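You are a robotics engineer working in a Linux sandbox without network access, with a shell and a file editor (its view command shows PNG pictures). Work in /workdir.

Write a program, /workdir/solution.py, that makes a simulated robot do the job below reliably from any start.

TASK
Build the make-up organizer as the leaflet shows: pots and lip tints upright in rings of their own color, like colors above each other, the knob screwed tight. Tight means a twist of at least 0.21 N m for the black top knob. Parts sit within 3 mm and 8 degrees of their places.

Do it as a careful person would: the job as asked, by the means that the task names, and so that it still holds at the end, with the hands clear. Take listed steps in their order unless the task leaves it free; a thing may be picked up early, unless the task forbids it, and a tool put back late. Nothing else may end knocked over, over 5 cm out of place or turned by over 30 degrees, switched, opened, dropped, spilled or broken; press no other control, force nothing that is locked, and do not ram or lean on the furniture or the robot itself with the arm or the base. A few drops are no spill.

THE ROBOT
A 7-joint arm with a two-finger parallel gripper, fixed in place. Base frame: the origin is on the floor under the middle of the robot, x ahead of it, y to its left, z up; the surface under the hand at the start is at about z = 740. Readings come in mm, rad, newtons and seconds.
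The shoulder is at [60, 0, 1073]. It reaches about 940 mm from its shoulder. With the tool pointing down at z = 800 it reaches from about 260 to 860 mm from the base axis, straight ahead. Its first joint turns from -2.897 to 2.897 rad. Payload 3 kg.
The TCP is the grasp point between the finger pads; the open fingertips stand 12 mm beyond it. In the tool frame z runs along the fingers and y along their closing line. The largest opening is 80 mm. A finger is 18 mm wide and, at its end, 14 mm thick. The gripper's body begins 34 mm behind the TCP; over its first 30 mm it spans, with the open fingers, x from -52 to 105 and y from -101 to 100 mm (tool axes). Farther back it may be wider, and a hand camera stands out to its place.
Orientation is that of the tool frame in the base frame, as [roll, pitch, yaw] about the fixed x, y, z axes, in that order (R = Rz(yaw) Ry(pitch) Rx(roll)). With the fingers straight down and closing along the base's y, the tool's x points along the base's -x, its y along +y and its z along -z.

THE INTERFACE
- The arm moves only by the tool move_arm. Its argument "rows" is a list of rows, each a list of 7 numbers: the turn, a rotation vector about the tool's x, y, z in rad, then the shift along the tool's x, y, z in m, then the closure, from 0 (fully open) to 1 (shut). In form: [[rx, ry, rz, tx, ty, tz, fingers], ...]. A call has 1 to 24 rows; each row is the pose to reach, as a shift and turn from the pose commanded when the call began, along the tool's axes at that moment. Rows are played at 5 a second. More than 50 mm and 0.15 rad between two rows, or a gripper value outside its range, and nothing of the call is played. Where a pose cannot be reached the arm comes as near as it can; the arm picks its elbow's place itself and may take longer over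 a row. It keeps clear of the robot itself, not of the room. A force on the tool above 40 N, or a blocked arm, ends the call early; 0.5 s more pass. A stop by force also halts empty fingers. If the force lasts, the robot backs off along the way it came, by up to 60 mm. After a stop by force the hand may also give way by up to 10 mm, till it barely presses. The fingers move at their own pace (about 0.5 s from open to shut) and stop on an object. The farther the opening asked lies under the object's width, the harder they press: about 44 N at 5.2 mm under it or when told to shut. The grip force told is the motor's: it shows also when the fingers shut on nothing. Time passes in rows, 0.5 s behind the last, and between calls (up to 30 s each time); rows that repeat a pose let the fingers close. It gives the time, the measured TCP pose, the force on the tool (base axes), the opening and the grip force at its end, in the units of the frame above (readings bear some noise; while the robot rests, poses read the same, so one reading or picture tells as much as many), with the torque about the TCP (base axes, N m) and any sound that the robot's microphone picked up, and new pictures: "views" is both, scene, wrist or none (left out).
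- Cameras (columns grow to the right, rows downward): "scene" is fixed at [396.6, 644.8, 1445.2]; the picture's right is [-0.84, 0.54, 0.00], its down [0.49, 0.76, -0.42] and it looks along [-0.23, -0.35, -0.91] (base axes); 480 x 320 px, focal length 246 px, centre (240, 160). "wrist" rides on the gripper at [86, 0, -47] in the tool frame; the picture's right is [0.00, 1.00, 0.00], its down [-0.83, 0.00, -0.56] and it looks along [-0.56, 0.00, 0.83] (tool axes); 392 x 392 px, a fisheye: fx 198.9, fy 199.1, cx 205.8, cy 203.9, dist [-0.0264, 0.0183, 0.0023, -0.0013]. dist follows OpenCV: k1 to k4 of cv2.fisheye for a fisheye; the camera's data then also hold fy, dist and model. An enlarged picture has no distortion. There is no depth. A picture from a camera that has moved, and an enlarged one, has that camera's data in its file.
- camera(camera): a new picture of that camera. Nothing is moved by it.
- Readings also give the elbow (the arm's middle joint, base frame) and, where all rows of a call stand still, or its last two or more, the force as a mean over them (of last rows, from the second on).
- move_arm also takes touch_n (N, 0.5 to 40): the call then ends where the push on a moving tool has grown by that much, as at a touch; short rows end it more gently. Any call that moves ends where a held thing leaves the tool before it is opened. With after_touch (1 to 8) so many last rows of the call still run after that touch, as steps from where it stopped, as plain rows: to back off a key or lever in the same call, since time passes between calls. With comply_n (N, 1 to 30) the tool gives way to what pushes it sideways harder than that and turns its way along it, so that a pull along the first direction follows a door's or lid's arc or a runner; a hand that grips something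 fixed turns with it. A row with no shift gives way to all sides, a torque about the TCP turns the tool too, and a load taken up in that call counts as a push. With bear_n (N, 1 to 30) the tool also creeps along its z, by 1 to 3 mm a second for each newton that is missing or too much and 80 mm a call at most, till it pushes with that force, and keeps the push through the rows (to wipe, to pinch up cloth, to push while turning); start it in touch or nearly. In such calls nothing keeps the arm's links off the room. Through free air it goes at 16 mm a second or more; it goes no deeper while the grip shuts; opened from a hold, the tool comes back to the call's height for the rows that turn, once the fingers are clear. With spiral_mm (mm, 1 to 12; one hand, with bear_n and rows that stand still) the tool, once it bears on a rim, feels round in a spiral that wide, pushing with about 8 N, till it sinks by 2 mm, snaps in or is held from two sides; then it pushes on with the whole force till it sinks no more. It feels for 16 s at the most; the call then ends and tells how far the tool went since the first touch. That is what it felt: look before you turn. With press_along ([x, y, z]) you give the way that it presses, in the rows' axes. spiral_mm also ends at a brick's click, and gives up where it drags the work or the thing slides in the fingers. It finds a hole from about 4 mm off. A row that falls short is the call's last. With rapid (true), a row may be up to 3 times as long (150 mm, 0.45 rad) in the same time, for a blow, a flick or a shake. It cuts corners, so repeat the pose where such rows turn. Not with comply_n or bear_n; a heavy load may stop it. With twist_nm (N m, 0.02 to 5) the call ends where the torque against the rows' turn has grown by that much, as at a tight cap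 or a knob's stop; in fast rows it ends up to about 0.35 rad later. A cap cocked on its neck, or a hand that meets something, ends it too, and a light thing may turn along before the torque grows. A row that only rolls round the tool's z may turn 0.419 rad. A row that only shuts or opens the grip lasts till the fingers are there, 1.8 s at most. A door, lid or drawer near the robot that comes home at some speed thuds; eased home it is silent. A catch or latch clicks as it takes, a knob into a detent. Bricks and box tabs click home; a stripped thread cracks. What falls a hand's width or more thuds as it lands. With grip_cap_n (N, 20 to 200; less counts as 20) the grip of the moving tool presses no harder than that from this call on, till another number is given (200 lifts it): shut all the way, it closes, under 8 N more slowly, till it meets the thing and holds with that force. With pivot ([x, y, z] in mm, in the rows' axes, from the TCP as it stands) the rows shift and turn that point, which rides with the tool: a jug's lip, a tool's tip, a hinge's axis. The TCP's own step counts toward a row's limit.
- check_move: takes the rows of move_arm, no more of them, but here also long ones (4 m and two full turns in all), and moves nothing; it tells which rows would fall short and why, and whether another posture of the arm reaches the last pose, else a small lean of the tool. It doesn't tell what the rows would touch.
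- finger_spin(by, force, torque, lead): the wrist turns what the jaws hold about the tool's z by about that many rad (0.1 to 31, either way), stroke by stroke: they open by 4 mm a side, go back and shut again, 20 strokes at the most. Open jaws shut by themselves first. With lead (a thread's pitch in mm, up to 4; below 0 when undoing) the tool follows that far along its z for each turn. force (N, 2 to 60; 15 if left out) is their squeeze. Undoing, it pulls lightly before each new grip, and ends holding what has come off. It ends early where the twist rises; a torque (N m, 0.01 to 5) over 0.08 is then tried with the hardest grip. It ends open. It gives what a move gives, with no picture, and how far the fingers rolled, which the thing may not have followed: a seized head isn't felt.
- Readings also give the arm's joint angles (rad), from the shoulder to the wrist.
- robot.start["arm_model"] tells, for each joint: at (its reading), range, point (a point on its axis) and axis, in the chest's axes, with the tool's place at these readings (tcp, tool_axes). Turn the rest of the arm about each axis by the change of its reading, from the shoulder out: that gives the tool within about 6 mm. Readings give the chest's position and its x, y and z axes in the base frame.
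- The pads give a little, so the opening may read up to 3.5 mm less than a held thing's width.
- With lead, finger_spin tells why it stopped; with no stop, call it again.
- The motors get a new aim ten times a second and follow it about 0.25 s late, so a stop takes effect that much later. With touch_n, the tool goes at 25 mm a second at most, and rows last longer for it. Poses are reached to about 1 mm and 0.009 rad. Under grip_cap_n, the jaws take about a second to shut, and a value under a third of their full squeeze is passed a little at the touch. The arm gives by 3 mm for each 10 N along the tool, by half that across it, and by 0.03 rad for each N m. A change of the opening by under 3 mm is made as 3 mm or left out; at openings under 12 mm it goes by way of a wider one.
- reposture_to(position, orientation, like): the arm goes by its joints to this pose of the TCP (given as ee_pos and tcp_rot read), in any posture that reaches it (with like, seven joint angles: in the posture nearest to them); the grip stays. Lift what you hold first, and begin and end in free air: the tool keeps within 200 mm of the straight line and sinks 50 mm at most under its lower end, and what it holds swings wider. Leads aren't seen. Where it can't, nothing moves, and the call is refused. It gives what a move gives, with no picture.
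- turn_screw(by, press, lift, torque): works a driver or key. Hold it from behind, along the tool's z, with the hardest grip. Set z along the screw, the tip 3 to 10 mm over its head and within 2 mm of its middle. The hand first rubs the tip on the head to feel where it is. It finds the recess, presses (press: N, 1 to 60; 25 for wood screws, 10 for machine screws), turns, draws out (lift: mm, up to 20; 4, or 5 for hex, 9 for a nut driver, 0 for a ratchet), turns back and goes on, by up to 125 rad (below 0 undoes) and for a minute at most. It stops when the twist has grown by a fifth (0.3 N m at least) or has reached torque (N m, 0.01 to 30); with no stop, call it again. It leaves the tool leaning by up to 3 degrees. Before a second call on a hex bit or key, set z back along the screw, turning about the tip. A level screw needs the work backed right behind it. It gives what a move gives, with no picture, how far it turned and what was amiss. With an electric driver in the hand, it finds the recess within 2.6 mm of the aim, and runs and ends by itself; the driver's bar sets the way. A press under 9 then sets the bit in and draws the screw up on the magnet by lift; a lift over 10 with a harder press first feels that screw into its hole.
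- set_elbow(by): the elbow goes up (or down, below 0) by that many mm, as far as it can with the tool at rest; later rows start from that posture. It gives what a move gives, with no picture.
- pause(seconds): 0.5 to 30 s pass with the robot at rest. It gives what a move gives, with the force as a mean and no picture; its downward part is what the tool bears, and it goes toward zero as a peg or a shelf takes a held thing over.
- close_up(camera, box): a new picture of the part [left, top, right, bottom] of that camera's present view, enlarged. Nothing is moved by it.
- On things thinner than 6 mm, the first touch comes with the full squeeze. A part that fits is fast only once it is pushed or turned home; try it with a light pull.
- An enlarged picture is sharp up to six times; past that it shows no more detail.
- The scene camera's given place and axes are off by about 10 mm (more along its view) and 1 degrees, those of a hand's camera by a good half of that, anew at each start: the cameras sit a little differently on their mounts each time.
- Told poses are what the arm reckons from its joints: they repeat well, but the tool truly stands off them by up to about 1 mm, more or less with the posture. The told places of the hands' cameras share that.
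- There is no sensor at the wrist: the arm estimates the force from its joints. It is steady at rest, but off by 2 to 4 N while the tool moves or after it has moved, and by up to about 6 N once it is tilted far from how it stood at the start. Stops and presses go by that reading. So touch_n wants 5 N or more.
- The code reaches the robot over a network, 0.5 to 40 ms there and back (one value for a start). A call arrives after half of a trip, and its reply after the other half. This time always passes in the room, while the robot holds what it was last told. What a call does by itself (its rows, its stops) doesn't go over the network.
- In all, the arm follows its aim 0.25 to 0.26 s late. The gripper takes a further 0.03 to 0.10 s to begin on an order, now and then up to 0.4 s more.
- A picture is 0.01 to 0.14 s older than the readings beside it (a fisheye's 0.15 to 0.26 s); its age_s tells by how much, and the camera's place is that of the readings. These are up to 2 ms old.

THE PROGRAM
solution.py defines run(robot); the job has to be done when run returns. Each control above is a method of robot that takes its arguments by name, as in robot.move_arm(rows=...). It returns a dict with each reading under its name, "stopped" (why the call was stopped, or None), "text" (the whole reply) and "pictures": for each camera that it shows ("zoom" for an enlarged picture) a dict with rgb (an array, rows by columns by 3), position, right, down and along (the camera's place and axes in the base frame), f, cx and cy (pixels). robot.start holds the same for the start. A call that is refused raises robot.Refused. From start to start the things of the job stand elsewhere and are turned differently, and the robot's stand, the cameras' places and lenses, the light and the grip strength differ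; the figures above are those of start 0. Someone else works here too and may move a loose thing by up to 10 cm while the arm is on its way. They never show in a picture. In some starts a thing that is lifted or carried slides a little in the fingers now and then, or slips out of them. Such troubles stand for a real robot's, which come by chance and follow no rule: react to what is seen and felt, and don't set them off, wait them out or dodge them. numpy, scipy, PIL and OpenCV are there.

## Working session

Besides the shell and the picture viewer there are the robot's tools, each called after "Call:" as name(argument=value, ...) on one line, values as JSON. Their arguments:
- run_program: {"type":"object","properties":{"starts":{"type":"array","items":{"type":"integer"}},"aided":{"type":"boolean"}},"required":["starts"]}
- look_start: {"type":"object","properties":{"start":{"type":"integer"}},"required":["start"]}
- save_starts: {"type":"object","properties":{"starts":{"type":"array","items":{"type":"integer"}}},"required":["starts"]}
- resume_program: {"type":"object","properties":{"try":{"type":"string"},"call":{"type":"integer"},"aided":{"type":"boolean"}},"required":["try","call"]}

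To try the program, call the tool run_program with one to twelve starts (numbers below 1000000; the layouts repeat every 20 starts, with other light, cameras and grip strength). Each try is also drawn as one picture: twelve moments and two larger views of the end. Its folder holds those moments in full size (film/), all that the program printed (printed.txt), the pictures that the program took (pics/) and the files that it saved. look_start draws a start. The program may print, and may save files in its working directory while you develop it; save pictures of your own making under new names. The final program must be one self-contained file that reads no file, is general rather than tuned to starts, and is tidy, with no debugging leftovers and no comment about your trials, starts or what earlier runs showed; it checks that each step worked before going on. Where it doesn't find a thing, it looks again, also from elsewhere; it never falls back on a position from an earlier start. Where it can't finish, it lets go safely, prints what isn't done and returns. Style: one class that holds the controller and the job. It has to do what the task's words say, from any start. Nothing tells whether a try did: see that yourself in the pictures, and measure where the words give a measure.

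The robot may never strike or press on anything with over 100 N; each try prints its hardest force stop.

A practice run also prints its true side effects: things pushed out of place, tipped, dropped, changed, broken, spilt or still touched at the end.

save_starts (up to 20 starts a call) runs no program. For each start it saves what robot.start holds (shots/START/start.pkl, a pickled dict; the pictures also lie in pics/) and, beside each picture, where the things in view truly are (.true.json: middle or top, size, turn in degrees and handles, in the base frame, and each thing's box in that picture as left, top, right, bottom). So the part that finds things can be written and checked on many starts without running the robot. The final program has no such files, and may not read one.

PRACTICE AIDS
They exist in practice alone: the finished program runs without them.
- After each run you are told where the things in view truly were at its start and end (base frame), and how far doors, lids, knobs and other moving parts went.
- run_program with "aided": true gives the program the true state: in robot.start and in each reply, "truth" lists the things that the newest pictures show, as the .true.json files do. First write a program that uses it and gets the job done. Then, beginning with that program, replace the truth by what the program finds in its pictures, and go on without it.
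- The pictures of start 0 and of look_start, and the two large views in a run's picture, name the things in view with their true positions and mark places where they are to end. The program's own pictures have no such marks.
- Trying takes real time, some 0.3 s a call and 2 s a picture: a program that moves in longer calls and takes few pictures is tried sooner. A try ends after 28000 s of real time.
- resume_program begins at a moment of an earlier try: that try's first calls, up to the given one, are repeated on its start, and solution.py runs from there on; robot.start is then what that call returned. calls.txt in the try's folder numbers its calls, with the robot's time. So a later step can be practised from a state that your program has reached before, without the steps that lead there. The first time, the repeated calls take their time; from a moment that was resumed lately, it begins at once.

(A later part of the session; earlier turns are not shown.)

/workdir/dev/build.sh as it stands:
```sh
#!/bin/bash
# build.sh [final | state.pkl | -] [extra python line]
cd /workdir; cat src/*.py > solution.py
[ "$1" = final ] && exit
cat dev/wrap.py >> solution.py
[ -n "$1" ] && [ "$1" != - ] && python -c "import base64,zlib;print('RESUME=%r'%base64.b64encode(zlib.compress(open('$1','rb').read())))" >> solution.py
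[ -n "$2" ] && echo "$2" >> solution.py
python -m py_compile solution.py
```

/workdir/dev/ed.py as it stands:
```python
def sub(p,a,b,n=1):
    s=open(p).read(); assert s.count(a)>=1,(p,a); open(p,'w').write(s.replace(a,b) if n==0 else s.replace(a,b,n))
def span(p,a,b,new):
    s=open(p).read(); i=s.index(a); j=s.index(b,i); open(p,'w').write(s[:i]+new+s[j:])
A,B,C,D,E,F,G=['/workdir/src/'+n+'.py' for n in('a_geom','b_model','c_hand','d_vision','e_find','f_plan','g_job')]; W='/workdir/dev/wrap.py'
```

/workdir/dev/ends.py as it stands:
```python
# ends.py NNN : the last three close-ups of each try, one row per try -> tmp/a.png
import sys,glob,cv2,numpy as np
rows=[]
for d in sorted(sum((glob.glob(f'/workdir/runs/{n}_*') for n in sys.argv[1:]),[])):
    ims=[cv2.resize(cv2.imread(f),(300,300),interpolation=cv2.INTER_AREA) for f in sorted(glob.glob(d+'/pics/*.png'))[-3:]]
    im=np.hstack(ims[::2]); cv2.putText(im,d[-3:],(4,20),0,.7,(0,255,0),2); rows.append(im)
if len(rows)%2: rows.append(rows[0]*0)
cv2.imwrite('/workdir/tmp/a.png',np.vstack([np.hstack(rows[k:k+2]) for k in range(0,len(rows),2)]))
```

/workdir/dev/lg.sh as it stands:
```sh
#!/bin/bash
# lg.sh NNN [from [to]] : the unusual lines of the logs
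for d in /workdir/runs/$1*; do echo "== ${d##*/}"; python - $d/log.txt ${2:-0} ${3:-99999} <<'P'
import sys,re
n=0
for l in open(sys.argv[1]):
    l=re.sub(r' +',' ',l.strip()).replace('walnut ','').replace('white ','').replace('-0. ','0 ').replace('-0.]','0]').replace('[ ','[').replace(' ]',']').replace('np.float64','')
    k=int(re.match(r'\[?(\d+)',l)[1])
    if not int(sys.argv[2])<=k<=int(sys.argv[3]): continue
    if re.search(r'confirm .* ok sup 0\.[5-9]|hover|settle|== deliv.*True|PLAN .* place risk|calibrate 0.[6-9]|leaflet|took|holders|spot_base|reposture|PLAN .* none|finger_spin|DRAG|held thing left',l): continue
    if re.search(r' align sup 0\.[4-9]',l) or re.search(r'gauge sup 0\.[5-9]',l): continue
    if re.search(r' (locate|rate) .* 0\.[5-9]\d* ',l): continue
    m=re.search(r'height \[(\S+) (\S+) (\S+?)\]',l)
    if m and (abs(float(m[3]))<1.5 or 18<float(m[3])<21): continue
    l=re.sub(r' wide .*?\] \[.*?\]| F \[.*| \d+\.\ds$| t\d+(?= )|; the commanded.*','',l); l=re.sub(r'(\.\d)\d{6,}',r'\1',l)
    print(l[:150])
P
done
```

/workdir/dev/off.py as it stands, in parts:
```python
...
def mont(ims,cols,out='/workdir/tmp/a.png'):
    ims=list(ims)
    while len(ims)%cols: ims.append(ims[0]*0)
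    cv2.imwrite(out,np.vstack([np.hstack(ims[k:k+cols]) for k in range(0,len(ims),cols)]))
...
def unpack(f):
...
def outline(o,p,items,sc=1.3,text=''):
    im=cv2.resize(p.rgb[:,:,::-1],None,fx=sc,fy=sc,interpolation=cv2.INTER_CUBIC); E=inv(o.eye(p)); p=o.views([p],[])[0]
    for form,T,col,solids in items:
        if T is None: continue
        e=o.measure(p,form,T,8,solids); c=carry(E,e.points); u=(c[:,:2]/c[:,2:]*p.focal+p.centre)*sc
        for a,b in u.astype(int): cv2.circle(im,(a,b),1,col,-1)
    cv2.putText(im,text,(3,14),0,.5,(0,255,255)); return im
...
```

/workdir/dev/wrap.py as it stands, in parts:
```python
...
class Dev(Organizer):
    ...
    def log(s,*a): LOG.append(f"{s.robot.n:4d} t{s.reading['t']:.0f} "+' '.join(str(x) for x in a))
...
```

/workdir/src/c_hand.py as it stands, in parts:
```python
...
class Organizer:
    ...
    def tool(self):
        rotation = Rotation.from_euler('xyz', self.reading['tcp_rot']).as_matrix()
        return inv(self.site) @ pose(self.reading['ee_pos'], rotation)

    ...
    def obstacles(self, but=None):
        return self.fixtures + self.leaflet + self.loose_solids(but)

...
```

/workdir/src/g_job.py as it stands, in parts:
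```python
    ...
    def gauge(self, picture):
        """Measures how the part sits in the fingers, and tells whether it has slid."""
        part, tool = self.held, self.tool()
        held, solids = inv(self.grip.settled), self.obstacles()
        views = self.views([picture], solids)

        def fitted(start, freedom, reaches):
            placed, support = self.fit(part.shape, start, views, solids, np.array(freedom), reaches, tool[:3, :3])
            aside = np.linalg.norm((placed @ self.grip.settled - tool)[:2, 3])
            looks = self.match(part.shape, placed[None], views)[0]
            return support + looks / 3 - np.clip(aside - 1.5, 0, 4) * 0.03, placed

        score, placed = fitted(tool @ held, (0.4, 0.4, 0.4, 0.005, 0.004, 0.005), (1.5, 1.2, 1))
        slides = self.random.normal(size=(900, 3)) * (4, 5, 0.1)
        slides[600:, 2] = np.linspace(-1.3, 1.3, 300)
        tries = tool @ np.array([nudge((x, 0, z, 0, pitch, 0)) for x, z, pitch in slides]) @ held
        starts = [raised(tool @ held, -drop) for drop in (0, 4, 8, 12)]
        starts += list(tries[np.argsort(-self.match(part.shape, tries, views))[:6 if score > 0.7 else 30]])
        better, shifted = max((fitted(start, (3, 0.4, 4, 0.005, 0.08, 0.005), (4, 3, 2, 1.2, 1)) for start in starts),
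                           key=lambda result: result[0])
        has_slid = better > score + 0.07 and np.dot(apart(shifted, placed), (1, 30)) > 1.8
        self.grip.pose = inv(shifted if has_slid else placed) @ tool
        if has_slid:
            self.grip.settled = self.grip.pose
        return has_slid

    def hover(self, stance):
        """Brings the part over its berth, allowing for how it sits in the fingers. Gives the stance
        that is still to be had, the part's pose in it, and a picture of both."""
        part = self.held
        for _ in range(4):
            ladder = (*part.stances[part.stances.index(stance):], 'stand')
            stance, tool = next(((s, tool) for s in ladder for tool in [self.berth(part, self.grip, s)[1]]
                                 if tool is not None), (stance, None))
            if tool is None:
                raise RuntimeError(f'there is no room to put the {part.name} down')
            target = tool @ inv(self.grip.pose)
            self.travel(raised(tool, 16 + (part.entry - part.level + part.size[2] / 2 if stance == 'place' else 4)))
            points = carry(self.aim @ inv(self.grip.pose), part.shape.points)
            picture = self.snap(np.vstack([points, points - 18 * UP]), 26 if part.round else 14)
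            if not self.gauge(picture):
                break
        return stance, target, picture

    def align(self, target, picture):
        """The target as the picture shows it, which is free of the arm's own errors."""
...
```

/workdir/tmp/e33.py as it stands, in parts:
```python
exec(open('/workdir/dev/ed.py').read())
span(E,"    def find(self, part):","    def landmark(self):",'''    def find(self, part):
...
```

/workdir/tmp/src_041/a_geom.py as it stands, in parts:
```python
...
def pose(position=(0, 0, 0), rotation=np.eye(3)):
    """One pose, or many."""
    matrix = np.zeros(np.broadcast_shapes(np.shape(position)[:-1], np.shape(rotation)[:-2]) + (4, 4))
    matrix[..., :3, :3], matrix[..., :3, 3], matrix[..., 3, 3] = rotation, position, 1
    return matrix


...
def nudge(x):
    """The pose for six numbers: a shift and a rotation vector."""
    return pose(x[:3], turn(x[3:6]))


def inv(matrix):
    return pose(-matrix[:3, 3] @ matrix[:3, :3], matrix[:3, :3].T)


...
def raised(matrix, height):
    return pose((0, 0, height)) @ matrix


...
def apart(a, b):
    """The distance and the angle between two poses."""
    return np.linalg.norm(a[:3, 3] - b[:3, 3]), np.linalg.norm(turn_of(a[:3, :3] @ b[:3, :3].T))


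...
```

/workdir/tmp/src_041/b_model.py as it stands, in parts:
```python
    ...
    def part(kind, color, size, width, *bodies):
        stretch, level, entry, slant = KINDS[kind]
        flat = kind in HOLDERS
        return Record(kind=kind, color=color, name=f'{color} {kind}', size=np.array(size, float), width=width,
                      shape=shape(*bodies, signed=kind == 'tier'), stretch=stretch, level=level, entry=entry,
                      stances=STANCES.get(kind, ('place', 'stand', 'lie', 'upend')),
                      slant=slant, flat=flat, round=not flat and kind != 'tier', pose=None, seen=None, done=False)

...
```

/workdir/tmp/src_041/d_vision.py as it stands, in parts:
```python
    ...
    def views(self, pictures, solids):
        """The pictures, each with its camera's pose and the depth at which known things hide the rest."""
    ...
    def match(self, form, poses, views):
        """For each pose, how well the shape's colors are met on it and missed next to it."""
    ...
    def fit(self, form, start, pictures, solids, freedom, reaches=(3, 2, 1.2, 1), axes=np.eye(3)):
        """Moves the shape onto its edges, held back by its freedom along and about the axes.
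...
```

View /workdir/tmp/a.png

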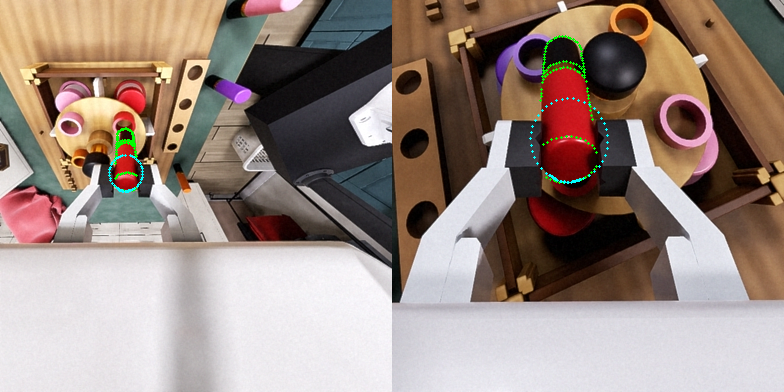

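```bash
cd /workdir && cp src/g_job.py tmp/g_old.py && python - <<'E'
exec(open('/workdir/dev/ed.py').read())
sub(G,"""            return support + looks / 3 - np.clip(aside - 1.5, 0, 4) * 0.03, placed
""","""            unlikely = np.clip(aside - 1.5, 0, 4) * 0.03 + apart(placed, tool @ held)[1] / 4
            return support + looks / 3 - unlikely, placed
""")
sub(G,"for drop in (0, 4, 8, 12)]","for drop in np.arange(0, max(13, 0.45 * part.size[2]), 4)]")
E
cat > tmp/w2.py <<'E'
exec(open('/workdir/dev/off.py').read())
import re,multiprocessing as mp
jobs=[]
for lg in sorted(glob.glob('runs/03[145]*/log.txt')+glob.glob('runs/045*/log.txt')):
    for l in open(lg):
        m=re.match(r' *(\d+) t\d+ gauge (SLID)? ?sup (\S+) .*TRUE\[([^]]*)\] tilt (\d+)/(\d+)',l)
        if m:
            e=np.array(m[4].split(),float)
            if m[2] or float(m[3])<.5 or np.linalg.norm(e)>3.5: jobs.append((lg[:-7]+f'{int(m[1]):04d}_gauge.pkl',e,bool(m[2]),m[5]+'/'+m[6]))
def one(j):
    f,e,slid,tilt=j
    try: o,P,d=unpack(f)
    except Exception as x: return None
    if o.held.kind=='knob' or np.linalg.norm(e)>30: return None
    old=d['result'][1]; true=old[:3,3]+o.tool()[:3,:3]@e
    o.grip.settled=d['before']; r=o.gauge(P[0]); T=o.tool()@inv(o.grip.pose)
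    return f[5:-10],o.held.name,slid,r,e,((true-T[:3,3])@o.tool()[:3,:3]).round(1),tilt,round(np.degrees(np.arccos(T[2,2].clip(-1,1))))
with mp.Pool(4) as p: R=[r for r in p.map(one,jobs) if r]
print(len(R),'mean err old',np.mean([np.linalg.norm(r[4]) for r in R]),'new',np.mean([np.linalg.norm(r[5]) for r in R]))
for r in R:
    if np.linalg.norm(r[4]-r[5])>2 or np.linalg.norm(r[5])>5: print(*r)
E
time OMP_NUM_THREADS=1 python tmp/w2.py
```

```text
62 mean err old 5.376217152425871 new 4.465446194361463
031_start121/0187 white divider True True [ 5.6  0.3 10.2] [4.1 0.3 1. ] 19/5 1
031_start121/0189 white divider True True [-1.6  0.5  2.6] [ 3.7  0.5 -0. ] 14/16 6
031_start121/0191 white divider True True [ 2.3 -0.  -1.1] [-0.6  0.   1.8] 3/7 4
031_start121/0228 white divider True False [-1.9  0.2  3.6] [ 3.8  0.2 -0.2] 7/8 0
031_start121/0249 white divider True True [-2.8  0.5  2.6] [0.2 0.5 0.3] 4/6 3
034_start149/0224 white divider True True [-1.2  0.3  2.4] [-2.4  0.4  5.1] 14/16 13
035_start162/0402 white divider True True [ 2.1 -0.4 10.7] [ 3.1  0.  -2.3] 12/11 6
035_start162/0404 white divider True True [-1.7 -0.7  2.4] [-0.1 -0.6  0.8] 0/3 0
035_start162/0417 white divider True True [-5.5 -0.1  7. ] [-6.5  0.2  4. ] 24/15 1
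035_start162/0419 white divider True False [0.5 0.2 1.5] [-4.3 -0.2  7.5] 9/10 0
035_start162/0445 white divider True True [ 0.7 -0.4  3.5] [ 6.   0.9 -2.6] 19/12 1
035_start162/0455 white divider True True [-10.   -1.1   8.4] [-10.   -1.1   8.4] 7/6 7
035_start162/0457 white divider True True [12.1 -2.6 27.3] [-26.5  -2.5  13.1] 10/52 11
035_start163/0389 white divider True True [-2.2 -0.1 -1.5] [-3.2 -0.1  0.6] 1/172 175
035_start166/0519 white divider True True [-3.3 -0.6  4.3] [ 2.4 -0.4  4.8] 24/27 2
035_start166/0521 white divider True True [-13.7  -0.1   5. ] [-10.4  -0.1   3.1] 27/6 2
035_start166/0523 white divider True True [-3.5 -0.4  6. ] [-3.7 -0.4  6.1] 54/46 46
035_start167/0908 pink tint True True [ 8.2 -0.1 24.7] [-1.2 -0.4  1. ] 2/60 1
035_start167/0911 pink tint False False [ 8.5 -0.2 26.2] [ 8.5 -0.2 26.2] 61/1 1
045_start227/0348 white divider True False [-0.5  0.5  3.5] [1.7 0.4 1.4] 0/3 0
045_start229/0308 white divider True False [ 1.  -0.9 -2.8] [ 0.6 -0.8  1. ] 0/7 0
045_start229/0697 red tint True True [ 0.9  2.3 25.8] [-7.6  2.   1.3] 14/64 2
045_start229/0701 red tint False False [ 2.2 -0.3 25.6] [ 2.2 -0.3 25.6] 53/1 1
real	0m29.144s
user	0m53.283s
sys	0m2.739s
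```

```bash
cd /workdir && python - <<'E'
exec(open('/workdir/dev/ed.py').read())
sub(G,"apart(placed, tool @ held)[1] / 4","max(apart(placed, tool @ held)[1] - 0.6, 0) / 2")
E
time OMP_NUM_THREADS=1 python tmp/w2.py; cat src/d_vision.py | sed -n '1,205p' | grep -n "def snap" -A22
```

```text
62 mean err old 5.376217152425871 new 4.893758528015038
031_start121/0187 white divider True True [ 5.6  0.3 10.2] [4.1 0.3 1. ] 19/5 1
031_start121/0191 white divider True True [ 2.3 -0.  -1.1] [-0.6  0.   1.8] 3/7 4
034_start149/0224 white divider True True [-1.2  0.3  2.4] [-2.4  0.4  5.1] 14/16 13
035_start162/0402 white divider True True [ 2.1 -0.4 10.7] [ 3.1  0.  -2.3] 12/11 6
035_start162/0404 white divider True True [-1.7 -0.7  2.4] [-0.1 -0.6  0.8] 0/3 0
035_start162/0417 white divider True True [-5.5 -0.1  7. ] [-6.5  0.2  4. ] 24/15 1
035_start162/0419 white divider True False [0.5 0.2 1.5] [-4.3 -0.2  7.5] 9/10 0
035_start162/0445 white divider True True [ 0.7 -0.4  3.5] [10.   1.5 20.4] 19/12 9
035_start162/0455 white divider True True [-10.   -1.1   8.4] [-10.   -1.1   8.4] 7/6 7
035_start162/0457 white divider True True [12.1 -2.6 27.3] [-26.5  -2.5  13.1] 10/52 11
035_start163/0389 white divider True True [-2.2 -0.1 -1.5] [-3.2 -0.1  0.6] 1/172 175
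035_start166/0519 white divider True True [-3.3 -0.6  4.3] [-3.  -0.5  7.3] 24/27 21
035_start166/0521 white divider True True [-13.7  -0.1   5. ] [-10.4  -0.1   3.1] 27/6 2
035_start166/0523 white divider True True [-3.5 -0.4  6. ] [-3.7 -0.4  6.1] 54/46 46
035_start167/0908 pink tint True True [ 8.2 -0.1 24.7] [-1.2 -0.4  1. ] 2/60 1
035_start167/0911 pink tint False False [ 8.5 -0.2 26.2] [ 8.5 -0.2 26.2] 61/1 1
045_start229/0697 red tint True True [ 0.9  2.3 25.8] [-7.6  2.   1.3] 14/64 2
045_start229/0701 red tint False False [ 2.2 -0.3 25.6] [ 2.2 -0.3 25.6] 53/1 1
19:    def snap(self, points, margin):
20-        """An enlarged picture, by the hand camera, of the points with a margin round them."""
21-        lens = self.robot.start['pictures']['wrist']
22-        camera = self.tool() @ pose(CAMERA, np.c_[(0, 1, 0), np.cross(unit(VIEW), (0, 1, 0)), unit(VIEW)]) @ self.mount
23-        rays = carry(inv(camera), np.atleast_2d(points))
24-        pixels = [lens['cx'], lens['cy']] + lens['f'] * unit(rays[:, :2]) * np.arccos(unit(rays)[:, 2:])
25-        room = lens['f'] * np.arctan2(margin, np.linalg.norm(rays, axis=1, keepdims=True))
26-        low, high = (pixels - room).min(0), (pixels + room).max(0)
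27-        half = np.clip((high - low).max() / 2, 33, 130)
28-        middle = np.clip((low + high) / 2, half, np.array(lens['rgb'].shape[1::-1]) - half)
29-        box = [int(side) for side in (*(middle - half), *(middle + half))]
30-        return self.develop(self.robot.close_up(camera='wrist', box=box)['pictures']['zoom'])
31-
32-    def sight(self, picture, points, solids):
33-        """The share of the way to each point that neither the solids nor the hand block."""
34-        eye = self.eye(picture)[:3, 3]
35-        share = free_run(eye, points, solids) if len(solids) else np.full(len(points), np.inf)
36-        if picture.tool is not None:
37-            tool = inv(picture.tool) @ self.site
38-            share = np.minimum(share, free_run(carry(tool, eye), carry(tool, points), hand_solids(picture.opening)))
39-        return share
40-
41-    def views(self, pictures, solids):
real	0m27.947s
user	0m51.497s
sys	0m2.530s
```

```bash
cd /workdir; dev/build.sh - "TROUBLES=12; WALL=20000; LIMIT=1900"
```

```text
(no output)
```

Call:
run_program(starts=[232,233,234,235,236,237], aided=true)

```text
start 232: the program ran to its end; ended at 1590 s after 794 calls; force stops 0; side effects: none; picture: runs/046_start232/film.png
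truly, at the start (base frame, mm): long side rail middle [403.0, 615.0, 767.0], turned 45.0 degrees; white divider middle [293.0, 506.0, 775.0], turned 45.0 degrees; long side rail middle [428.0, 591.0, 767.0], turned 45.0 degrees; white divider middle [318.0, 481.0, 775.0], turned 45.0 degrees; long side rail middle [452.0, 566.0, 767.0], turned 45.0 degrees; white divider middle [343.0, 456.0, 775.0], turned 45.0 degrees; long side rail middle [477.0, 541.0, 767.0], turned 45.0 degrees; white divider middle [368.0, 431.0, 775.0], turned 45.0 degrees; red blush pot middle [709.0, 117.0, 756.0], turned -170.0 degrees; pink blush pot middle [387.0, 279.0, 756.0], turned 76.0 degrees; orange blush pot middle [618.0, 110.0, 768.0], turned 80.0 degrees; purple blush pot middle [551.0, 228.0, 768.0], turned 119.0 degrees; round upper tier middle [726.0, 316.0, 763.0], turned 45.0 degrees; brass collar middle [630.0, 533.0, 750.0], turned 138.0 degrees; red lip tint middle [380.0, 405.0, 787.0], turned -91.0 degrees; pink lip tint middle [324.0, 365.0, 775.0], turned -105.0 degrees
truly, at the end (base frame, mm): long side rail middle [589.0, 335.0, 781.0], turned 45.0 degrees; white divider middle [503.0, 422.0, 789.0], turned 135.0 degrees; long side rail middle [590.0, 449.0, 781.0], turned 135.0 degrees; white divider middle [563.0, 423.0, 789.0], turned 45.0 degrees; long side rail middle [475.0, 449.0, 781.0], turned 45.0 degrees; white divider middle [503.0, 362.0, 789.0], turned -135.0 degrees; long side rail middle [476.0, 334.0, 781.0], turned -45.0 degrees; white divider middle [563.0, 362.0, 789.0], turned -45.0 degrees; red blush pot middle [534.0, 333.0, 782.0], turned 100.0 degrees; pink blush pot middle [593.0, 393.0, 782.0], turned -163.0 degrees; orange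 blush pot middle [533.0, 452.0, 782.0], turned 140.0 degrees; purple blush pot middle [474.0, 393.0, 782.0], turned -43.0 degrees; round upper tier middle [533.0, 393.0, 829.0], turned -46.0 degrees; brass collar middle [533.0, 392.0, 847.0], turned -115.0 degrees; red lip tint middle [533.0, 347.0, 857.0], turned 45.0 degrees; pink lip tint middle [578.0, 392.0, 857.0], turned 57.0 degrees
Trying again: the walnut rail slipped out of the fingers.
Trying again: the purple pot slipped out of the fingers.
Trying again: the pink tint slipped out of the fingers.
The organizer is built.
calls 794 sim 1590s wall 2593s in calls 2046s; missed 0 slid 5 fail 1

start 233: the program ran to its end; ended at 1121 s after 524 calls; force stops 0; side effects: none; picture: runs/046_start233/film.png
truly, at the start (base frame, mm): long side rail middle [262.0, 757.0, 767.0], turned 45.0 degrees; white divider middle [152.0, 647.0, 775.0], turned 45.0 degrees; long side rail middle [286.0, 732.0, 767.0], turned 45.0 degrees; white divider middle [177.0, 622.0, 775.0], turned 45.0 degrees; long side rail middle [311.0, 707.0, 767.0], turned 45.0 degrees; white divider middle [202.0, 598.0, 775.0], turned 45.0 degrees; long side rail middle [336.0, 682.0, 767.0], turned 45.0 degrees; white divider middle [226.0, 573.0, 775.0], turned 45.0 degrees; red blush pot middle [549.0, 328.0, 768.0], turned -155.0 degrees; pink blush pot middle [404.0, 363.0, 768.0], turned 145.0 degrees; orange blush pot middle [500.0, 204.0, 756.0], turned -99.0 degrees; purple blush pot middle [467.0, 403.0, 768.0], turned -45.0 degrees; round upper tier middle [585.0, 457.0, 763.0], turned 45.0 degrees; brass collar middle [433.0, 699.0, 759.0], turned -71.0 degrees; red lip tint middle [313.0, 366.0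, 775.0], turned -57.0 degrees; pink lip tint middle [254.0, 421.0, 775.0], turned -39.0 degrees
truly, at the end (base frame, mm): long side rail middle [451.0, 591.0, 781.0], turned 135.0 degrees; white divider middle [363.0, 564.0, 789.0], turned -45.0 degrees; long side rail middle [335.0, 477.0, 781.0], turned 135.0 degrees; white divider middle [422.0, 505.0, 789.0], turned 135.0 degrees; long side rail middle [449.0, 477.0, 781.0], turned 45.0 degrees; white divider middle [423.0, 566.0, 789.0], turned 45.0 degrees; long side rail middle [335.0, 591.0, 781.0], turned 45.0 degrees; white divider middle [362.0, 503.0, 789.0], turned 44.0 degrees; red blush pot middle [391.0, 474.0, 782.0], turned -170.0 degrees; pink blush pot middle [452.0, 534.0, 782.0], turned 160.0 degrees; orange blush pot middle [392.0, 595.0, 782.0], turned -117.0 degrees; purple blush pot middle [334.0, 535.0, 782.0], turned -120.0 degrees; round upper tier middle [393.0, 534.0, 829.0], turned -46.0 degrees; brass collar middle [392.0, 533.0, 847.0], turned -70.0 degrees; red lip tint middle [393.0, 489.0, 857.0], turned -58.0 degrees; pink lip tint middle [438.0, 534.0, 857.0], turned -85.0 degrees
The organizer is built.
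calls 524 sim 1121s wall 2066s in calls 1608s; missed 1 slid 2 fail 0

start 234: the program ran to its end; ended at 1362 s after 665 calls; force stops 0; side effects: none; picture: runs/046_start234/film.png
truly, at the start (base frame, mm): long side rail middle [332.0, 686.0, 767.0], turned 45.0 degrees; white divider middle [223.0, 576.0, 775.0], turned 45.0 degrees; long side rail middle [357.0, 661.0, 767.0], turned 45.0 degrees; white divider middle [247.0, 552.0, 775.0], turned 45.0 degrees; long side rail middle [382.0, 636.0, 767.0], turned 45.0 degrees; white divider middle [272.0, 527.0, 775.0], turned 45.0 degrees; long side rail middle [407.0, 612.0, 767.0], turned 45.0 degrees; white divider middle [297.0, 502.0, 775.0], turned 45.0 degrees; red blush pot middle [661.0, 234.0, 756.0], turned -120.0 degrees; pink blush pot middle [482.0, 277.0, 768.0], turned -45.0 degrees; orange blush pot middle [627.0, 168.0, 756.0], turned 89.0 degrees; purple blush pot middle [537.0, 332.0, 768.0], turned -45.0 degrees; round upper tier middle [655.0, 387.0, 763.0], turned 45.0 degrees; brass collar middle [506.0, 631.0, 759.0], turned -99.0 degrees; red lip tint middle [207.0, 470.0, 775.0], turned 2.0 degrees; pink lip tint middle [390.0, 281.0, 775.0], turned 150.0 degrees
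truly, at the end (base frame, mm): long side rail middle [406.0, 405.0, 781.0], turned -45.0 degrees; white divider middle [433.0, 492.0, 789.0], turned 135.0 degrees; long side rail middle [519.0, 405.0, 781.0], turned 45.0 degrees; white divider middle [492.0, 492.0, 789.0], turned 45.0 degrees; long side rail middle [519.0, 519.0, 781.0], turned -45.0 degrees; white divider middle [493.0, 432.0, 789.0], turned 135.0 degrees; long side rail middle [405.0, 519.0, 781.0], turned 45.0 degrees; white divider middle [432.0, 433.0, 789.0], turned 45.0 degrees; red blush pot middle [463.0, 404.0, 782.0], turned -180.0 degrees; pink blush pot middle [522.0, 462.0, 782.0], turned -60.0 degrees; orange blush pot middle [462.0, 522.0, 782.0], turned 73.0 degrees; purple blush pot middle [402.0, 462.0, 782.0], turned -15.0 degrees; round upper tier middle [462.0, 462.0, 829.0], turned -45.0 degrees; brass collar middle [462.0, 462.0, 847.0], turned -99.0 degrees; red lip tint middle [463.0, 417.0, 857.0], turned -108.0 degrees; pink lip tint middle [507.0, 463.0, 857.0], turned 150.0 degrees
Trying again: the walnut rail slipped out of the fingers.
Trying again: the orange pot slipped out of the fingers.
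Trying again: the orange pot is not where it was.
The organizer is built.
calls 665 sim 1362s wall 2271s in calls 1806s; missed 0 slid 1 fail 1

start 235: the program ran to its end; ended at 1040 s after 484 calls; force stops 0; side effects: none; picture: runs/046_start235/film.png
truly, at the start (base frame, mm): long side rail middle [261.0, 686.0, 767.0], turned 45.0 degrees; white divider middle [152.0, 576.0, 775.0], turned 45.0 degrees; long side rail middle [286.0, 661.0, 767.0], turned 45.0 degrees; white divider middle [177.0, 552.0, 775.0], turned 45.0 degrees; long side rail middle [311.0, 636.0, 767.0], turned 45.0 degrees; white divider middle [201.0, 527.0, 775.0], turned 45.0 degrees; long side rail middle [336.0, 612.0, 767.0], turned 45.0 degrees; white divider middle [226.0, 502.0, 775.0], turned 45.0 degrees; red blush pot middle [606.0, 230.0, 756.0], turned -156.0 degrees; pink blush pot middle [424.0, 272.0, 768.0], turned 130.0 degrees; orange blush pot middle [500.0, 238.0, 768.0], turned 95.0 degrees; purple blush pot middle [501.0, 335.0, 768.0], turned -45.0 degrees; round upper tier middle [616.0, 393.0, 763.0], turned -33.0 degrees; brass collar middle [535.0, 494.0, 759.0], turned 135.0 degrees; red lip tint middle [250.0, 485.0, 787.0], turned -64.0 degrees; pink lip tint middle [378.0, 243.0, 775.0], turned 132.0 degrees
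truly, at the end (base frame, mm): long side rail middle [333.0, 405.0, 781.0], turned -45.0 degrees; white divider middle [360.0, 493.0, 789.0], turned 136.0 degrees; long side rail middle [447.0, 405.0, 781.0], turned 45.0 degrees; white divider middle [419.0, 493.0, 789.0], turned -135.0 degrees; long side rail middle [446.0, 520.0, 781.0], turned -45.0 degrees; white divider middle [420.0, 432.0, 789.0], turned 135.0 degrees; long side rail middle [333.0, 520.0, 781.0], turned 45.0 degrees; white divider middle [360.0, 432.0, 789.0], turned 45.0 degrees; pink blush pot middle [448.0, 463.0, 782.0], turned 115.0 degrees; orange blush pot middle [389.0, 523.0, 782.0], turned 140.0 degrees; purple blush pot middle [331.0, 463.0, 782.0], turned -45.0 degrees; round upper tier middle [389.0, 463.0, 829.0], turned -45.0 degrees; brass collar middle [389.0, 462.0, 847.0], turned 135.0 degrees; red lip tint middle [389.0, 417.0, 857.0], turned -68.0 degrees; pink lip tint middle [434.0, 463.0, 857.0], turned -178.0 degrees; orange lip tint middle [389.0, 507.0, 857.0], turned 32.0 degrees
The organizer is built.
calls 484 sim 1040s wall 1921s in calls 1483s; missed 0 slid 0 fail 0

start 236: the program ran to its end; ended at 1199 s after 599 calls; force stops 0; side effects: none; picture: runs/046_start236/film.png
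truly, at the start (base frame, mm): long side rail middle [261.0, 686.0, 767.0], turned 45.0 degrees; white divider middle [152.0, 576.0, 775.0], turned 45.0 degrees; long side rail middle [286.0, 661.0, 767.0], turned 45.0 degrees; white divider middle [177.0, 552.0, 775.0], turned 45.0 degrees; long side rail middle [311.0, 636.0, 767.0], turned 45.0 degrees; white divider middle [201.0, 527.0, 775.0], turned 45.0 degrees; long side rail middle [336.0, 612.0, 767.0], turned 45.0 degrees; white divider middle [226.0, 502.0, 775.0], turned 45.0 degrees; red blush pot middle [548.0, 260.0, 768.0], turned 91.0 degrees; pink blush pot middle [411.0, 277.0, 768.0], turned -45.0 degrees; orange blush pot middle [660.0, 315.0, 756.0], turned 167.0 degrees; purple blush pot middle [465.0, 353.0, 768.0], turned 161.0 degrees; round upper tier middle [585.0, 387.0, 763.0], turned 45.0 degrees; brass collar middle [491.0, 565.0, 759.0], turned -156.0 degrees; red lip tint middle [231.0, 462.0, 787.0], turned 73.0 degrees; pink lip tint middle [210.0, 411.0, 775.0], turned -31.0 degrees
truly, at the end (base frame, mm): long side rail middle [335.0, 406.0, 781.0], turned -45.0 degrees; white divider middle [362.0, 493.0, 789.0], turned 135.0 degrees; long side rail middle [335.0, 520.0, 781.0], turned 45.0 degrees; white divider middle [362.0, 433.0, 789.0], turned -135.0 degrees; long side rail middle [450.0, 406.0, 781.0], turned 45.0 degrees; white divider middle [423.0, 433.0, 789.0], turned -45.0 degrees; long side rail middle [450.0, 520.0, 781.0], turned -45.0 degrees; white divider middle [423.0, 494.0, 789.0], turned 45.0 degrees; pink blush pot middle [453.0, 464.0, 782.0], turned -50.0 degrees; orange blush pot middle [393.0, 523.0, 782.0], turned -28.0 degrees; purple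 blush pot middle [332.0, 464.0, 782.0], turned -1.0 degrees; round upper tier middle [393.0, 464.0, 829.0], turned -45.0 degrees; brass collar middle [392.0, 464.0, 847.0], turned -155.0 degrees; red lip tint middle [393.0, 419.0, 857.0], turned 67.0 degrees; pink lip tint middle [438.0, 464.0, 857.0], turned -36.0 degrees; orange lip tint middle [393.0, 509.0, 857.0], turned 159.0 degrees
Trying again: the walnut rail slipped out of the fingers.
Trying again: the purple pot slipped out of the fingers.
Trying again: the pink pot is not where it was.
The organizer is built.
calls 599 sim 1198s wall 2078s in calls 1570s; missed 0 slid 0 fail 1

start 237: the program ran to its end; ended at 1118 s after 547 calls; force stops 0; side effects: none; picture: runs/046_start237/film.png
truly, at the start (base frame, mm): long side rail middle [368.0, 721.0, 767.0], turned 45.0 degrees; white divider middle [258.0, 612.0, 775.0], turned 45.0 degrees; long side rail middle [392.0, 697.0, 767.0], turned 45.0 degrees; white divider middle [283.0, 587.0, 775.0], turned 45.0 degrees; long side rail middle [417.0, 672.0, 767.0], turned 45.0 degrees; white divider middle [307.0, 562.0, 775.0], turned 45.0 degrees; long side rail middle [442.0, 647.0, 767.0], turned 45.0 degrees; white divider middle [332.0, 537.0, 775.0], turned 45.0 degrees; red blush pot middle [735.0, 325.0, 756.0], turned -55.0 degrees; pink blush pot middle [407.0, 334.0, 756.0], turned -129.0 degrees; orange blush pot middle [637.0, 257.0, 768.0], turned 60.0 degrees; purple blush pot middle [474.0, 261.0, 756.0], turned -110.0 degrees; round upper tier middle [691.0, 422.0, 763.0], turned 45.0 degrees; brass collar middle [621.0, 587.0, 759.0], turned 3.0 degrees; red lip tint middle [266.0, 476.0, 775.0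], turned 164.0 degrees; pink lip tint middle [323.0, 428.0, 775.0], turned 77.0 degrees
truly, at the end (base frame, mm): long side rail middle [556.0, 556.0, 781.0], turned 135.0 degrees; white divider middle [468.0, 530.0, 789.0], turned 135.0 degrees; long side rail middle [556.0, 441.0, 781.0], turned 45.0 degrees; white divider middle [468.0, 469.0, 789.0], turned -135.0 degrees; long side rail middle [441.0, 441.0, 781.0], turned 135.0 degrees; white divider middle [528.0, 469.0, 789.0], turned -45.0 degrees; long side rail middle [441.0, 555.0, 781.0], turned 45.0 degrees; white divider middle [529.0, 529.0, 789.0], turned 45.0 degrees; red blush pot middle [498.0, 440.0, 782.0], turned -12.0 degrees; pink blush pot middle [559.0, 499.0, 782.0], turned -9.0 degrees; orange blush pot middle [499.0, 558.0, 782.0], turned 125.0 degrees; purple blush pot middle [439.0, 499.0, 782.0], turned 85.0 degrees; round upper tier middle [499.0, 499.0, 829.0], turned -45.0 degrees; brass collar middle [499.0, 499.0, 847.0], turned -14.0 degrees; red lip tint middle [499.0, 455.0, 857.0], turned 144.0 degrees; pink lip tint middle [544.0, 500.0, 857.0], turned 62.0 degrees
Trying again: the red pot slipped out of the fingers.
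The organizer is built.
calls 547 sim 1118s wall 1983s in calls 1544s; missed 0 slid 0 fail 0
```

```bash
cd /workdir; dev/lg.sh 046 | grep -v -E "deliv.*(stand|lie)|PLAN .* (stand|lie) risk|track_base|feel_height True| height " | head -60 | cut -c1-130
```

```text
== 046_start232
84 locate brass collar 0.43 [166.9 31. -1.1] ax[-1. -0.04 0.] yaw-87.5
156 !! TROUBLE RuntimeError('the rail slipped out of the fingers')
264 gauge SLID sup 0.66 d [-0.2 -0.4 1.9] [-1. 38. 2.] TRUE[1.2 0.2 1.] tilt 3/2
391 !! TROUBLE RuntimeError('the purple pot slipped out of the fingers')
570 gauge SLID sup 0.16 d [1. 0.4 16.5] [1. -1. 0] TRUE[-17.8 4.7 10.9] tilt 33/0
572 gauge SLID sup 0.16 d [-26.3 -0.8 -1.] [-1. -1033. -1.] TRUE[8.6 5.9 12.4] tilt 33/59
574 gauge SLID sup 0.58 d [-18.7 0.7 10.1] [-1. -13. -1.] TRUE[26.8 4.8 2.2] tilt 29/1
576 gauge SLID sup 0.53 d [-5.6 0. 2.7] [-2. -27. -4.] TRUE[32.2 3. -0.3] tilt 29/2
583 confirm red tint FAIL sup 0.46 match -0.11 d [-0.2 2. 0.] 0
603 locate red tint 0.21 [-30.6 -18.2 52.] ax[-0.03 -0.4 0.92] yaw-161.5 TRUE[-14.2 13. 19.3] tilt 0/24
603 == delivered red tint place False None
649 !! TROUBLE RuntimeError('the pink tint slipped out of the fingers')
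== 046_start233
90 locate tier 0.48 [81.7 -190. 10.6] ax[0 0 1.] yaw90.0
230 gauge SLID sup 0.69 d [2.7 -0.6 -1.9] [1. 82. 0.] TRUE[-1.1 -0.2 2.6] tilt 2/5
[359 move_arm] None | None | ([392.0, 593.5, 799.9], '0.0, 1.0]]')
360 insert MISSED
362 gauge SLID sup 0.38 d [-1.3 0.2 3.8] [0 -15. 0.] TRUE[0.2 -0.6 1.8] tilt 1/1
524 rate orange tint 0.47 [32.9 31.9 105.1] ax[0.01 0 1.] yaw44.8
== 046_start234
177 !! TROUBLE RuntimeError('the rail slipped out of the fingers')
212 PLAN rail prop risk 16.0 w30.0 at [-26.3 0. 11.7] lean -0.12 head -159
244 == delivered rail prop False [-157.2 -210.3 2.8] ax[0 0 1.] yaw90.0
315 gauge SLID sup 0.48 d [4.7 0.8 2.8] [-1. 209. 4.] TRUE[-0.9 -1. 2.7] tilt 10/12
418 !! TROUBLE RuntimeError('the orange pot slipped out of the fingers')
460 confirm orange pot FAIL sup 0.00 match -0.77 d [0. 0. 0.] 0
460 !! TROUBLE RuntimeError('the orange pot is not where it was')
665 rate black knob 0.48 [-0.9 0.4 113.2] ax[0.01 0.07 1.] yaw0.1
== 046_start235
== 046_start236
111 !! TROUBLE RuntimeError('the rail slipped out of the fingers')
312 !! TROUBLE RuntimeError('the purple pot slipped out of the fingers')
371 confirm pink pot FAIL sup 0.03 match -0.83 d [-1. -0.1 0.] 0
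371 !! TROUBLE RuntimeError('the pink pot is not where it was')
== 046_start237
256 !! TROUBLE RuntimeError('the red pot slipped out of the fingers')
```

```bash
cd /workdir; awk '{k=$1; gsub(/\[/,"",k)} k+0>=560 && k+0<=640' runs/046_start232/log.txt | grep -v "PLAN.*none" | sed -E 's/ +/ /g; s/np.float64//g; s/ wide.*TRUE/ TRUE/' | cut -c1-150 | head -24; cat > tmp/w1.py <<'E'
exec(open('/workdir/dev/off.py').read())
ims=[]
for n in ('0570','0572','0574'):
    o,P,d=unpack(f'runs/046_start232/{n}_gauge.pkl'); part=o.held; tool=o.tool()
    if n=='0570': before=d['before']
    held=inv(before); solids=o.obstacles(); views=o.views(P,solids); res=[]
    for drop in (0,8,16,24,30):
      for pitch in (-.9,-.6,-.3,0,.3,.6,.9):
        st=tool@nudge((0,0,0,0,pitch,0))@pose((0,0,drop))@held
        T,s=o.fit(part.shape,st,views,solids,np.array((3,0.4,4,0.005,0.08,0.005)),(4,3,2,1.2,1),tool[:3,:3]); m=o.match(part.shape,T[None],views)[0]
        res.append((s+m/3,s,m,drop,pitch,(inv(tool)@T)[:3,3],(inv(tool)@T)[:3,2],T))
    res.sort(key=lambda r:-r[0])
    for r in res[:2]: print(n,np.round(r[:5],2),r[5],r[6])
    W=d['result'][1]; print('chosen',(inv(tool)@W)[:3,3],o.match(part.shape,W[None],views)[0], held[:3,3],held[:3,2])
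    ims+= [outline(o,P[0],[(part.shape,res[0][-1],(0,255,0),[]),(part.shape,W,(255,255,0),[])],sc=1)]
mont(ims,3)
E
python tmp/w1.py
```

```text
 560 t1188 confirm black knob ok sup 0.79 match 0.32 d [-0.2 -0.2 -0. ] -5
 560 t1188 == delivered black knob place True 
 561 t1188 PLAN red tint place risk 5.5 w19 at [0. 0. 9.3] lean -0.00 head 75 3.0s
 564 t1198 confirm red tint ok sup 0.79 match 0.66 d [-0.1 -0.4 0. ] 0
 567 t1202 took 18.7 
 570 t1207 gauge SLID sup 0.16 d [ 1. 0.4 16.5] [ 1. -1. -0.] TRUE[-17.8 4.7 10.9] tilt 33/0
 572 t1209 gauge SLID sup 0.16 d [-26.3 -0.8 -1. ] [ -1. -1033. -1.] TRUE[ 8.6 5.9 12.4] tilt 33/59
 574 t1214 gauge SLID sup 0.58 d [-18.7 0.7 10.1] [ -1. -13. -1.] TRUE[26.8 4.8 2.2] tilt 29/1
 576 t1217 gauge SLID sup 0.53 d [-5.6 0. 2.7] [ -2. -27. -4.] TRUE[32.2 3. -0.3] tilt 29/2
 576 t1217 hover place [-32. -31. 105.] lean 1.05 head 90
 576 t1217 align sup 0.46 [ 0.1 1.1 -0.1] [-0. 0. -1.]
 579 t1222 settle 3 [0.3 0.8 0.4] [3. 3. 5.]
 580 t1224 height [-0.1 0.5 -1.9] F [-0.4 -0.6 1.3] M [ 0.16 -0.08 0.11]
 583 t1227 confirm red tint FAIL sup 0.46 match -0.11 d [-0.2 2. 0. ] 0
 593 t1244 track_base [(0.68), (0.68)] [-0.6 0.8 77.1] ax[-0. -0. 1.] yaw-0.6 -> [-0.8 0.9 -0.1] ax[-0. -0. 1.] yaw-0.5
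 603 t1258 locate red tint 0.21 [-30.6 -18.2 52. ] ax[-0.03 -0.4 0.92] yaw-161.5 TRUE[-14.2 13. 19.3] tilt 0/24 2.5s
 603 t1258 == delivered red tint place False None
 613 t1273 locate red tint 0.69 [ -94.7 -156.8 9.6] ax[-0.07 1. -0. ] yaw3.9 TRUE[ 0.4 0.7 -0.3] tilt 90/90 0.7s
 623 t1288 locate red tint 0.75 [ -94.5 -156.7 9.6] ax[-0.07 1. -0. ] yaw3.9 TRUE[-0.8 0.1 -0. ] tilt 90/90 0.3s
 624 t1288 PLAN purple tint place risk 5.5 w19 at [ 0. -0. 9.3] lean 0.00 head 45 2.8s
 627 t1297 confirm purple tint ok sup 0.85 match 0.60 d [ 0.1 -0.5 0. ] 2
 630 t1301 took 18.7 
 633 t1307 gauge sup 0.74 d [ 0.2 -0.2 0.2] [ 0. -0. -0.] wide 0.75 [ 0.3 -0.2 0.1] [ 0. -3. -0.] 
 633 t1307 hover place [-32. 33. 105.] lean 0.00 head 95
0570 [ 0.58  0.44  0.41 30.   -0.6 ] [-26.67  -1.12  38.72] [ 0.59 -0.   -0.8 ]
0570 [ 0.45  0.35  0.28 24.   -0.6 ] [-16.16  -1.18  27.6 ] [ 0.63  0.   -0.78]
chosen [ 1.42  0.41 25.97] -0.18016742142158926 [ 0.39 -0.    9.47] [ 0. -0. -1.]
0572 [ 0.57  0.43  0.43 30.   -0.6 ] [-19.71  -1.03  28.75] [ 0.67 -0.   -0.74]
0572 [ 0.55  0.52  0.09 30.   -0.9 ] [-31.63  -0.08  27.59] [ 0.77  0.   -0.63]
chosen [-24.91  -0.42  25.  ] 0.47488603154840625 [ 0.39 -0.    9.47] [ 0. -0. -1.]
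0574 [ 0.44  0.44 -0.02 16.   -0.9 ] [-19.74  -0.81  20.26] [ 0.81 -0.   -0.59]
0574 [ 0.32  0.38 -0.17 24.   -0.9 ] [-25.8   -0.03  25.26] [ 0.81 -0.   -0.59]
chosen [-43.6    0.26  35.12] -0.10172613684005569 [ 0.39 -0.    9.47] [ 0. -0. -1.]
```

View /workdir/tmp/a.png

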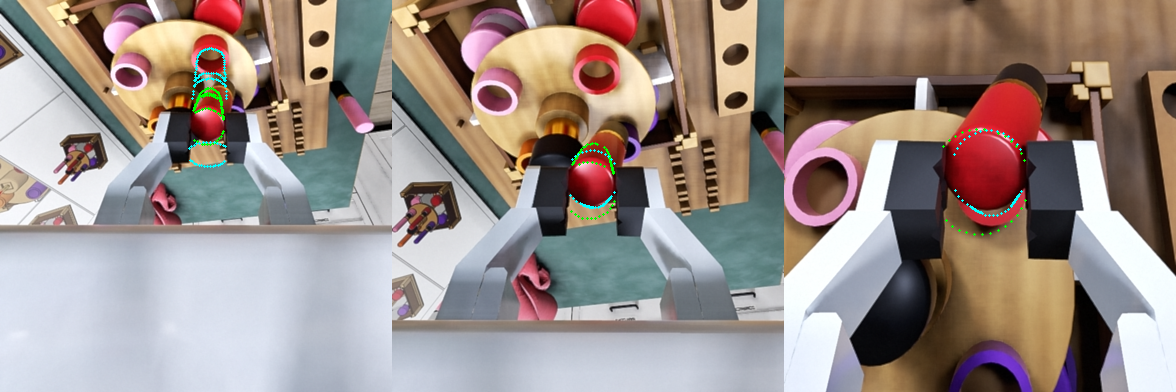

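```bash
cd /workdir && python - <<'E'
exec(open('/workdir/dev/ed.py').read())
sub(G,"""        slides = self.random.normal(size=(900, 3)) * (4, 5, 0.1)
        slides[600:, 2] = np.linspace(-1.3, 1.3, 300)
        tries = tool @ np.array([nudge((x, 0, z, 0, pitch, 0)) for x, z, pitch in slides]) @ held
        starts = [raised(tool @ held, -drop) for drop in np.arange(0, max(13, 0.45 * part.size[2]), 4)]
""","""        slides = self.random.normal(size=(900, 3)) * (4, 5, 0.1)
        slides[600:, 2] = np.linspace(-1.3, 1.3, 300)
        tries = tool @ np.array([nudge((x, 0, z, 0, pitch, 0)) for x, z, pitch in slides]) @ held
        drops, pitches = (range(0, 33, 4), (-0.6, -0.3, 0, 0.3, 0.6)) if part.kind == 'tint' else ((0, 4, 8, 12), [0])
        starts = [tool @ nudge((0, 0, 0, 0, pitch, 0)) @ inv(tool) @ raised(tool @ held, -drop)
                  for drop, pitch in product(drops, pitches)]
""")
sub(G,"""        that is still to be had, the part's pose in it, and a picture of both.\"\"\"
        part = self.held
""","""        that is still to be had, the part's pose in it, and a picture of both. A round part that has
        slid far is no longer held well enough to go into its place.\"\"\"
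        part, first = self.held, inv(self.grip.pose)
""")
sub(G,"""            if not self.gauge(picture):
                break
""","""            if not self.gauge(picture):
                break
            if stance == 'place' and part.round and apart(inv(self.grip.pose), first)[0] > 15:
                stance = 'stand'
""")
E
sed -i "s#glob.glob('runs/045\*/log.txt')#glob.glob('runs/04[56]*/log.txt')#" tmp/w2.py; OMP_NUM_THREADS=1 python tmp/w2.py | grep -v divider; grep -n "stances" src/b_model.py
```

```text
69 mean err old 5.9067795994778995 new 5.4488452981323645
035_start167/0908 pink tint True True [ 8.2 -0.1 24.7] [-1.2 -0.4  1. ] 2/60 1
035_start167/0911 pink tint False False [ 8.5 -0.2 26.2] [ 8.5 -0.2 26.2] 61/1 1
045_start229/0697 red tint True True [ 0.9  2.3 25.8] [-7.6  2.   1.3] 14/64 2
045_start229/0701 red tint False False [ 2.2 -0.3 25.6] [ 2.2 -0.3 25.6] 53/1 1
046_start232/0570 red tint True True [-17.8   4.7  10.9] [3.2 6.2 5.8] 33/0 38
046_start232/0572 red tint True True [ 8.6  5.9 12.4] [-9.2  4.9 -0.7] 33/59 17
046_start232/0574 red tint True True [26.8  4.8  2.2] [26.8  4.8  2.2] 29/1 1
182:                      stances=STANCES.get(kind, ('place', 'stand', 'lie', 'upend')),
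```

```bash
cd /workdir && python - <<'E'
exec(open('/workdir/dev/ed.py').read())
sub(G,"""            if stance == 'place' and part.round and apart(inv(self.grip.pose), first)[0] > 15:
                stance = 'stand'
        return stance""","""        return stance""")
sub(G,"""        for _ in range(4):
            ladder =""","""        for _ in range(4):
            if stance == 'place' and part.round and apart(inv(self.grip.pose), first)[0] > 15:
                stance = 'stand'
            ladder =""")
E
dev/build.sh runs/046_start232/0560_state.pkl "TROUBLES=6; WALL=16000; LIMIT=110"
```

```text
(no output)
```

Call:
resume_program(try="046_start232", call=560, aided=true)

```text
start 232: the program ran to its end; ended at 1399 s after 111 calls; force stops 0; side effects: none; picture: runs/047_start232/film.png
truly, at the start (base frame, mm): long side rail middle [403.0, 615.0, 767.0], turned 45.0 degrees; white divider middle [293.0, 506.0, 775.0], turned 45.0 degrees; long side rail middle [428.0, 591.0, 767.0], turned 45.0 degrees; white divider middle [318.0, 481.0, 775.0], turned 45.0 degrees; long side rail middle [452.0, 566.0, 767.0], turned 45.0 degrees; white divider middle [343.0, 456.0, 775.0], turned 45.0 degrees; long side rail middle [477.0, 541.0, 767.0], turned 45.0 degrees; white divider middle [368.0, 431.0, 775.0], turned 45.0 degrees; red blush pot middle [709.0, 117.0, 756.0], turned -170.0 degrees; pink blush pot middle [387.0, 279.0, 756.0], turned 76.0 degrees; orange blush pot middle [618.0, 110.0, 768.0], turned 80.0 degrees; purple blush pot middle [551.0, 228.0, 768.0], turned 119.0 degrees; round upper tier middle [726.0, 316.0, 763.0], turned 45.0 degrees; brass collar middle [630.0, 533.0, 750.0], turned 138.0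 degrees; red lip tint middle [380.0, 405.0, 787.0], turned -91.0 degrees; pink lip tint middle [324.0, 365.0, 775.0], turned -105.0 degrees
truly, at the end (base frame, mm): long side rail middle [590.0, 334.0, 781.0], turned 45.0 degrees; white divider middle [503.0, 422.0, 789.0], turned 135.0 degrees; long side rail middle [590.0, 449.0, 781.0], turned 135.0 degrees; white divider middle [563.0, 423.0, 789.0], turned 45.0 degrees; long side rail middle [475.0, 449.0, 781.0], turned 45.0 degrees; white divider middle [503.0, 362.0, 789.0], turned -135.0 degrees; long side rail middle [476.0, 334.0, 781.0], turned -45.0 degrees; orange blush pot middle [533.0, 452.0, 782.0], turned 140.0 degrees; purple blush pot middle [474.0, 393.0, 782.0], turned -43.0 degrees; round upper tier middle [533.0, 393.0, 829.0], turned -46.0 degrees; brass collar middle [533.0, 392.0, 847.0], turned -115.0 degrees; red lip tint middle [154.0, 650.0, 775.0], turned -26.0 degrees; pink lip tint middle [578.0, 392.0, 857.0], turned -105.0 degrees; orange lip tint middle [534.0, 439.0, 857.0], turned -93.0 degrees; purple lip tint middle [488.0, 394.0, 857.0], turned 97.0 degrees; black top knob middle [533.0, 392.0, 865.0], turned 87.0 degrees
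ABORTED
calls 671 sim 1399s wall 210s in calls 178s; missed 0 slid 2 fail 0
```

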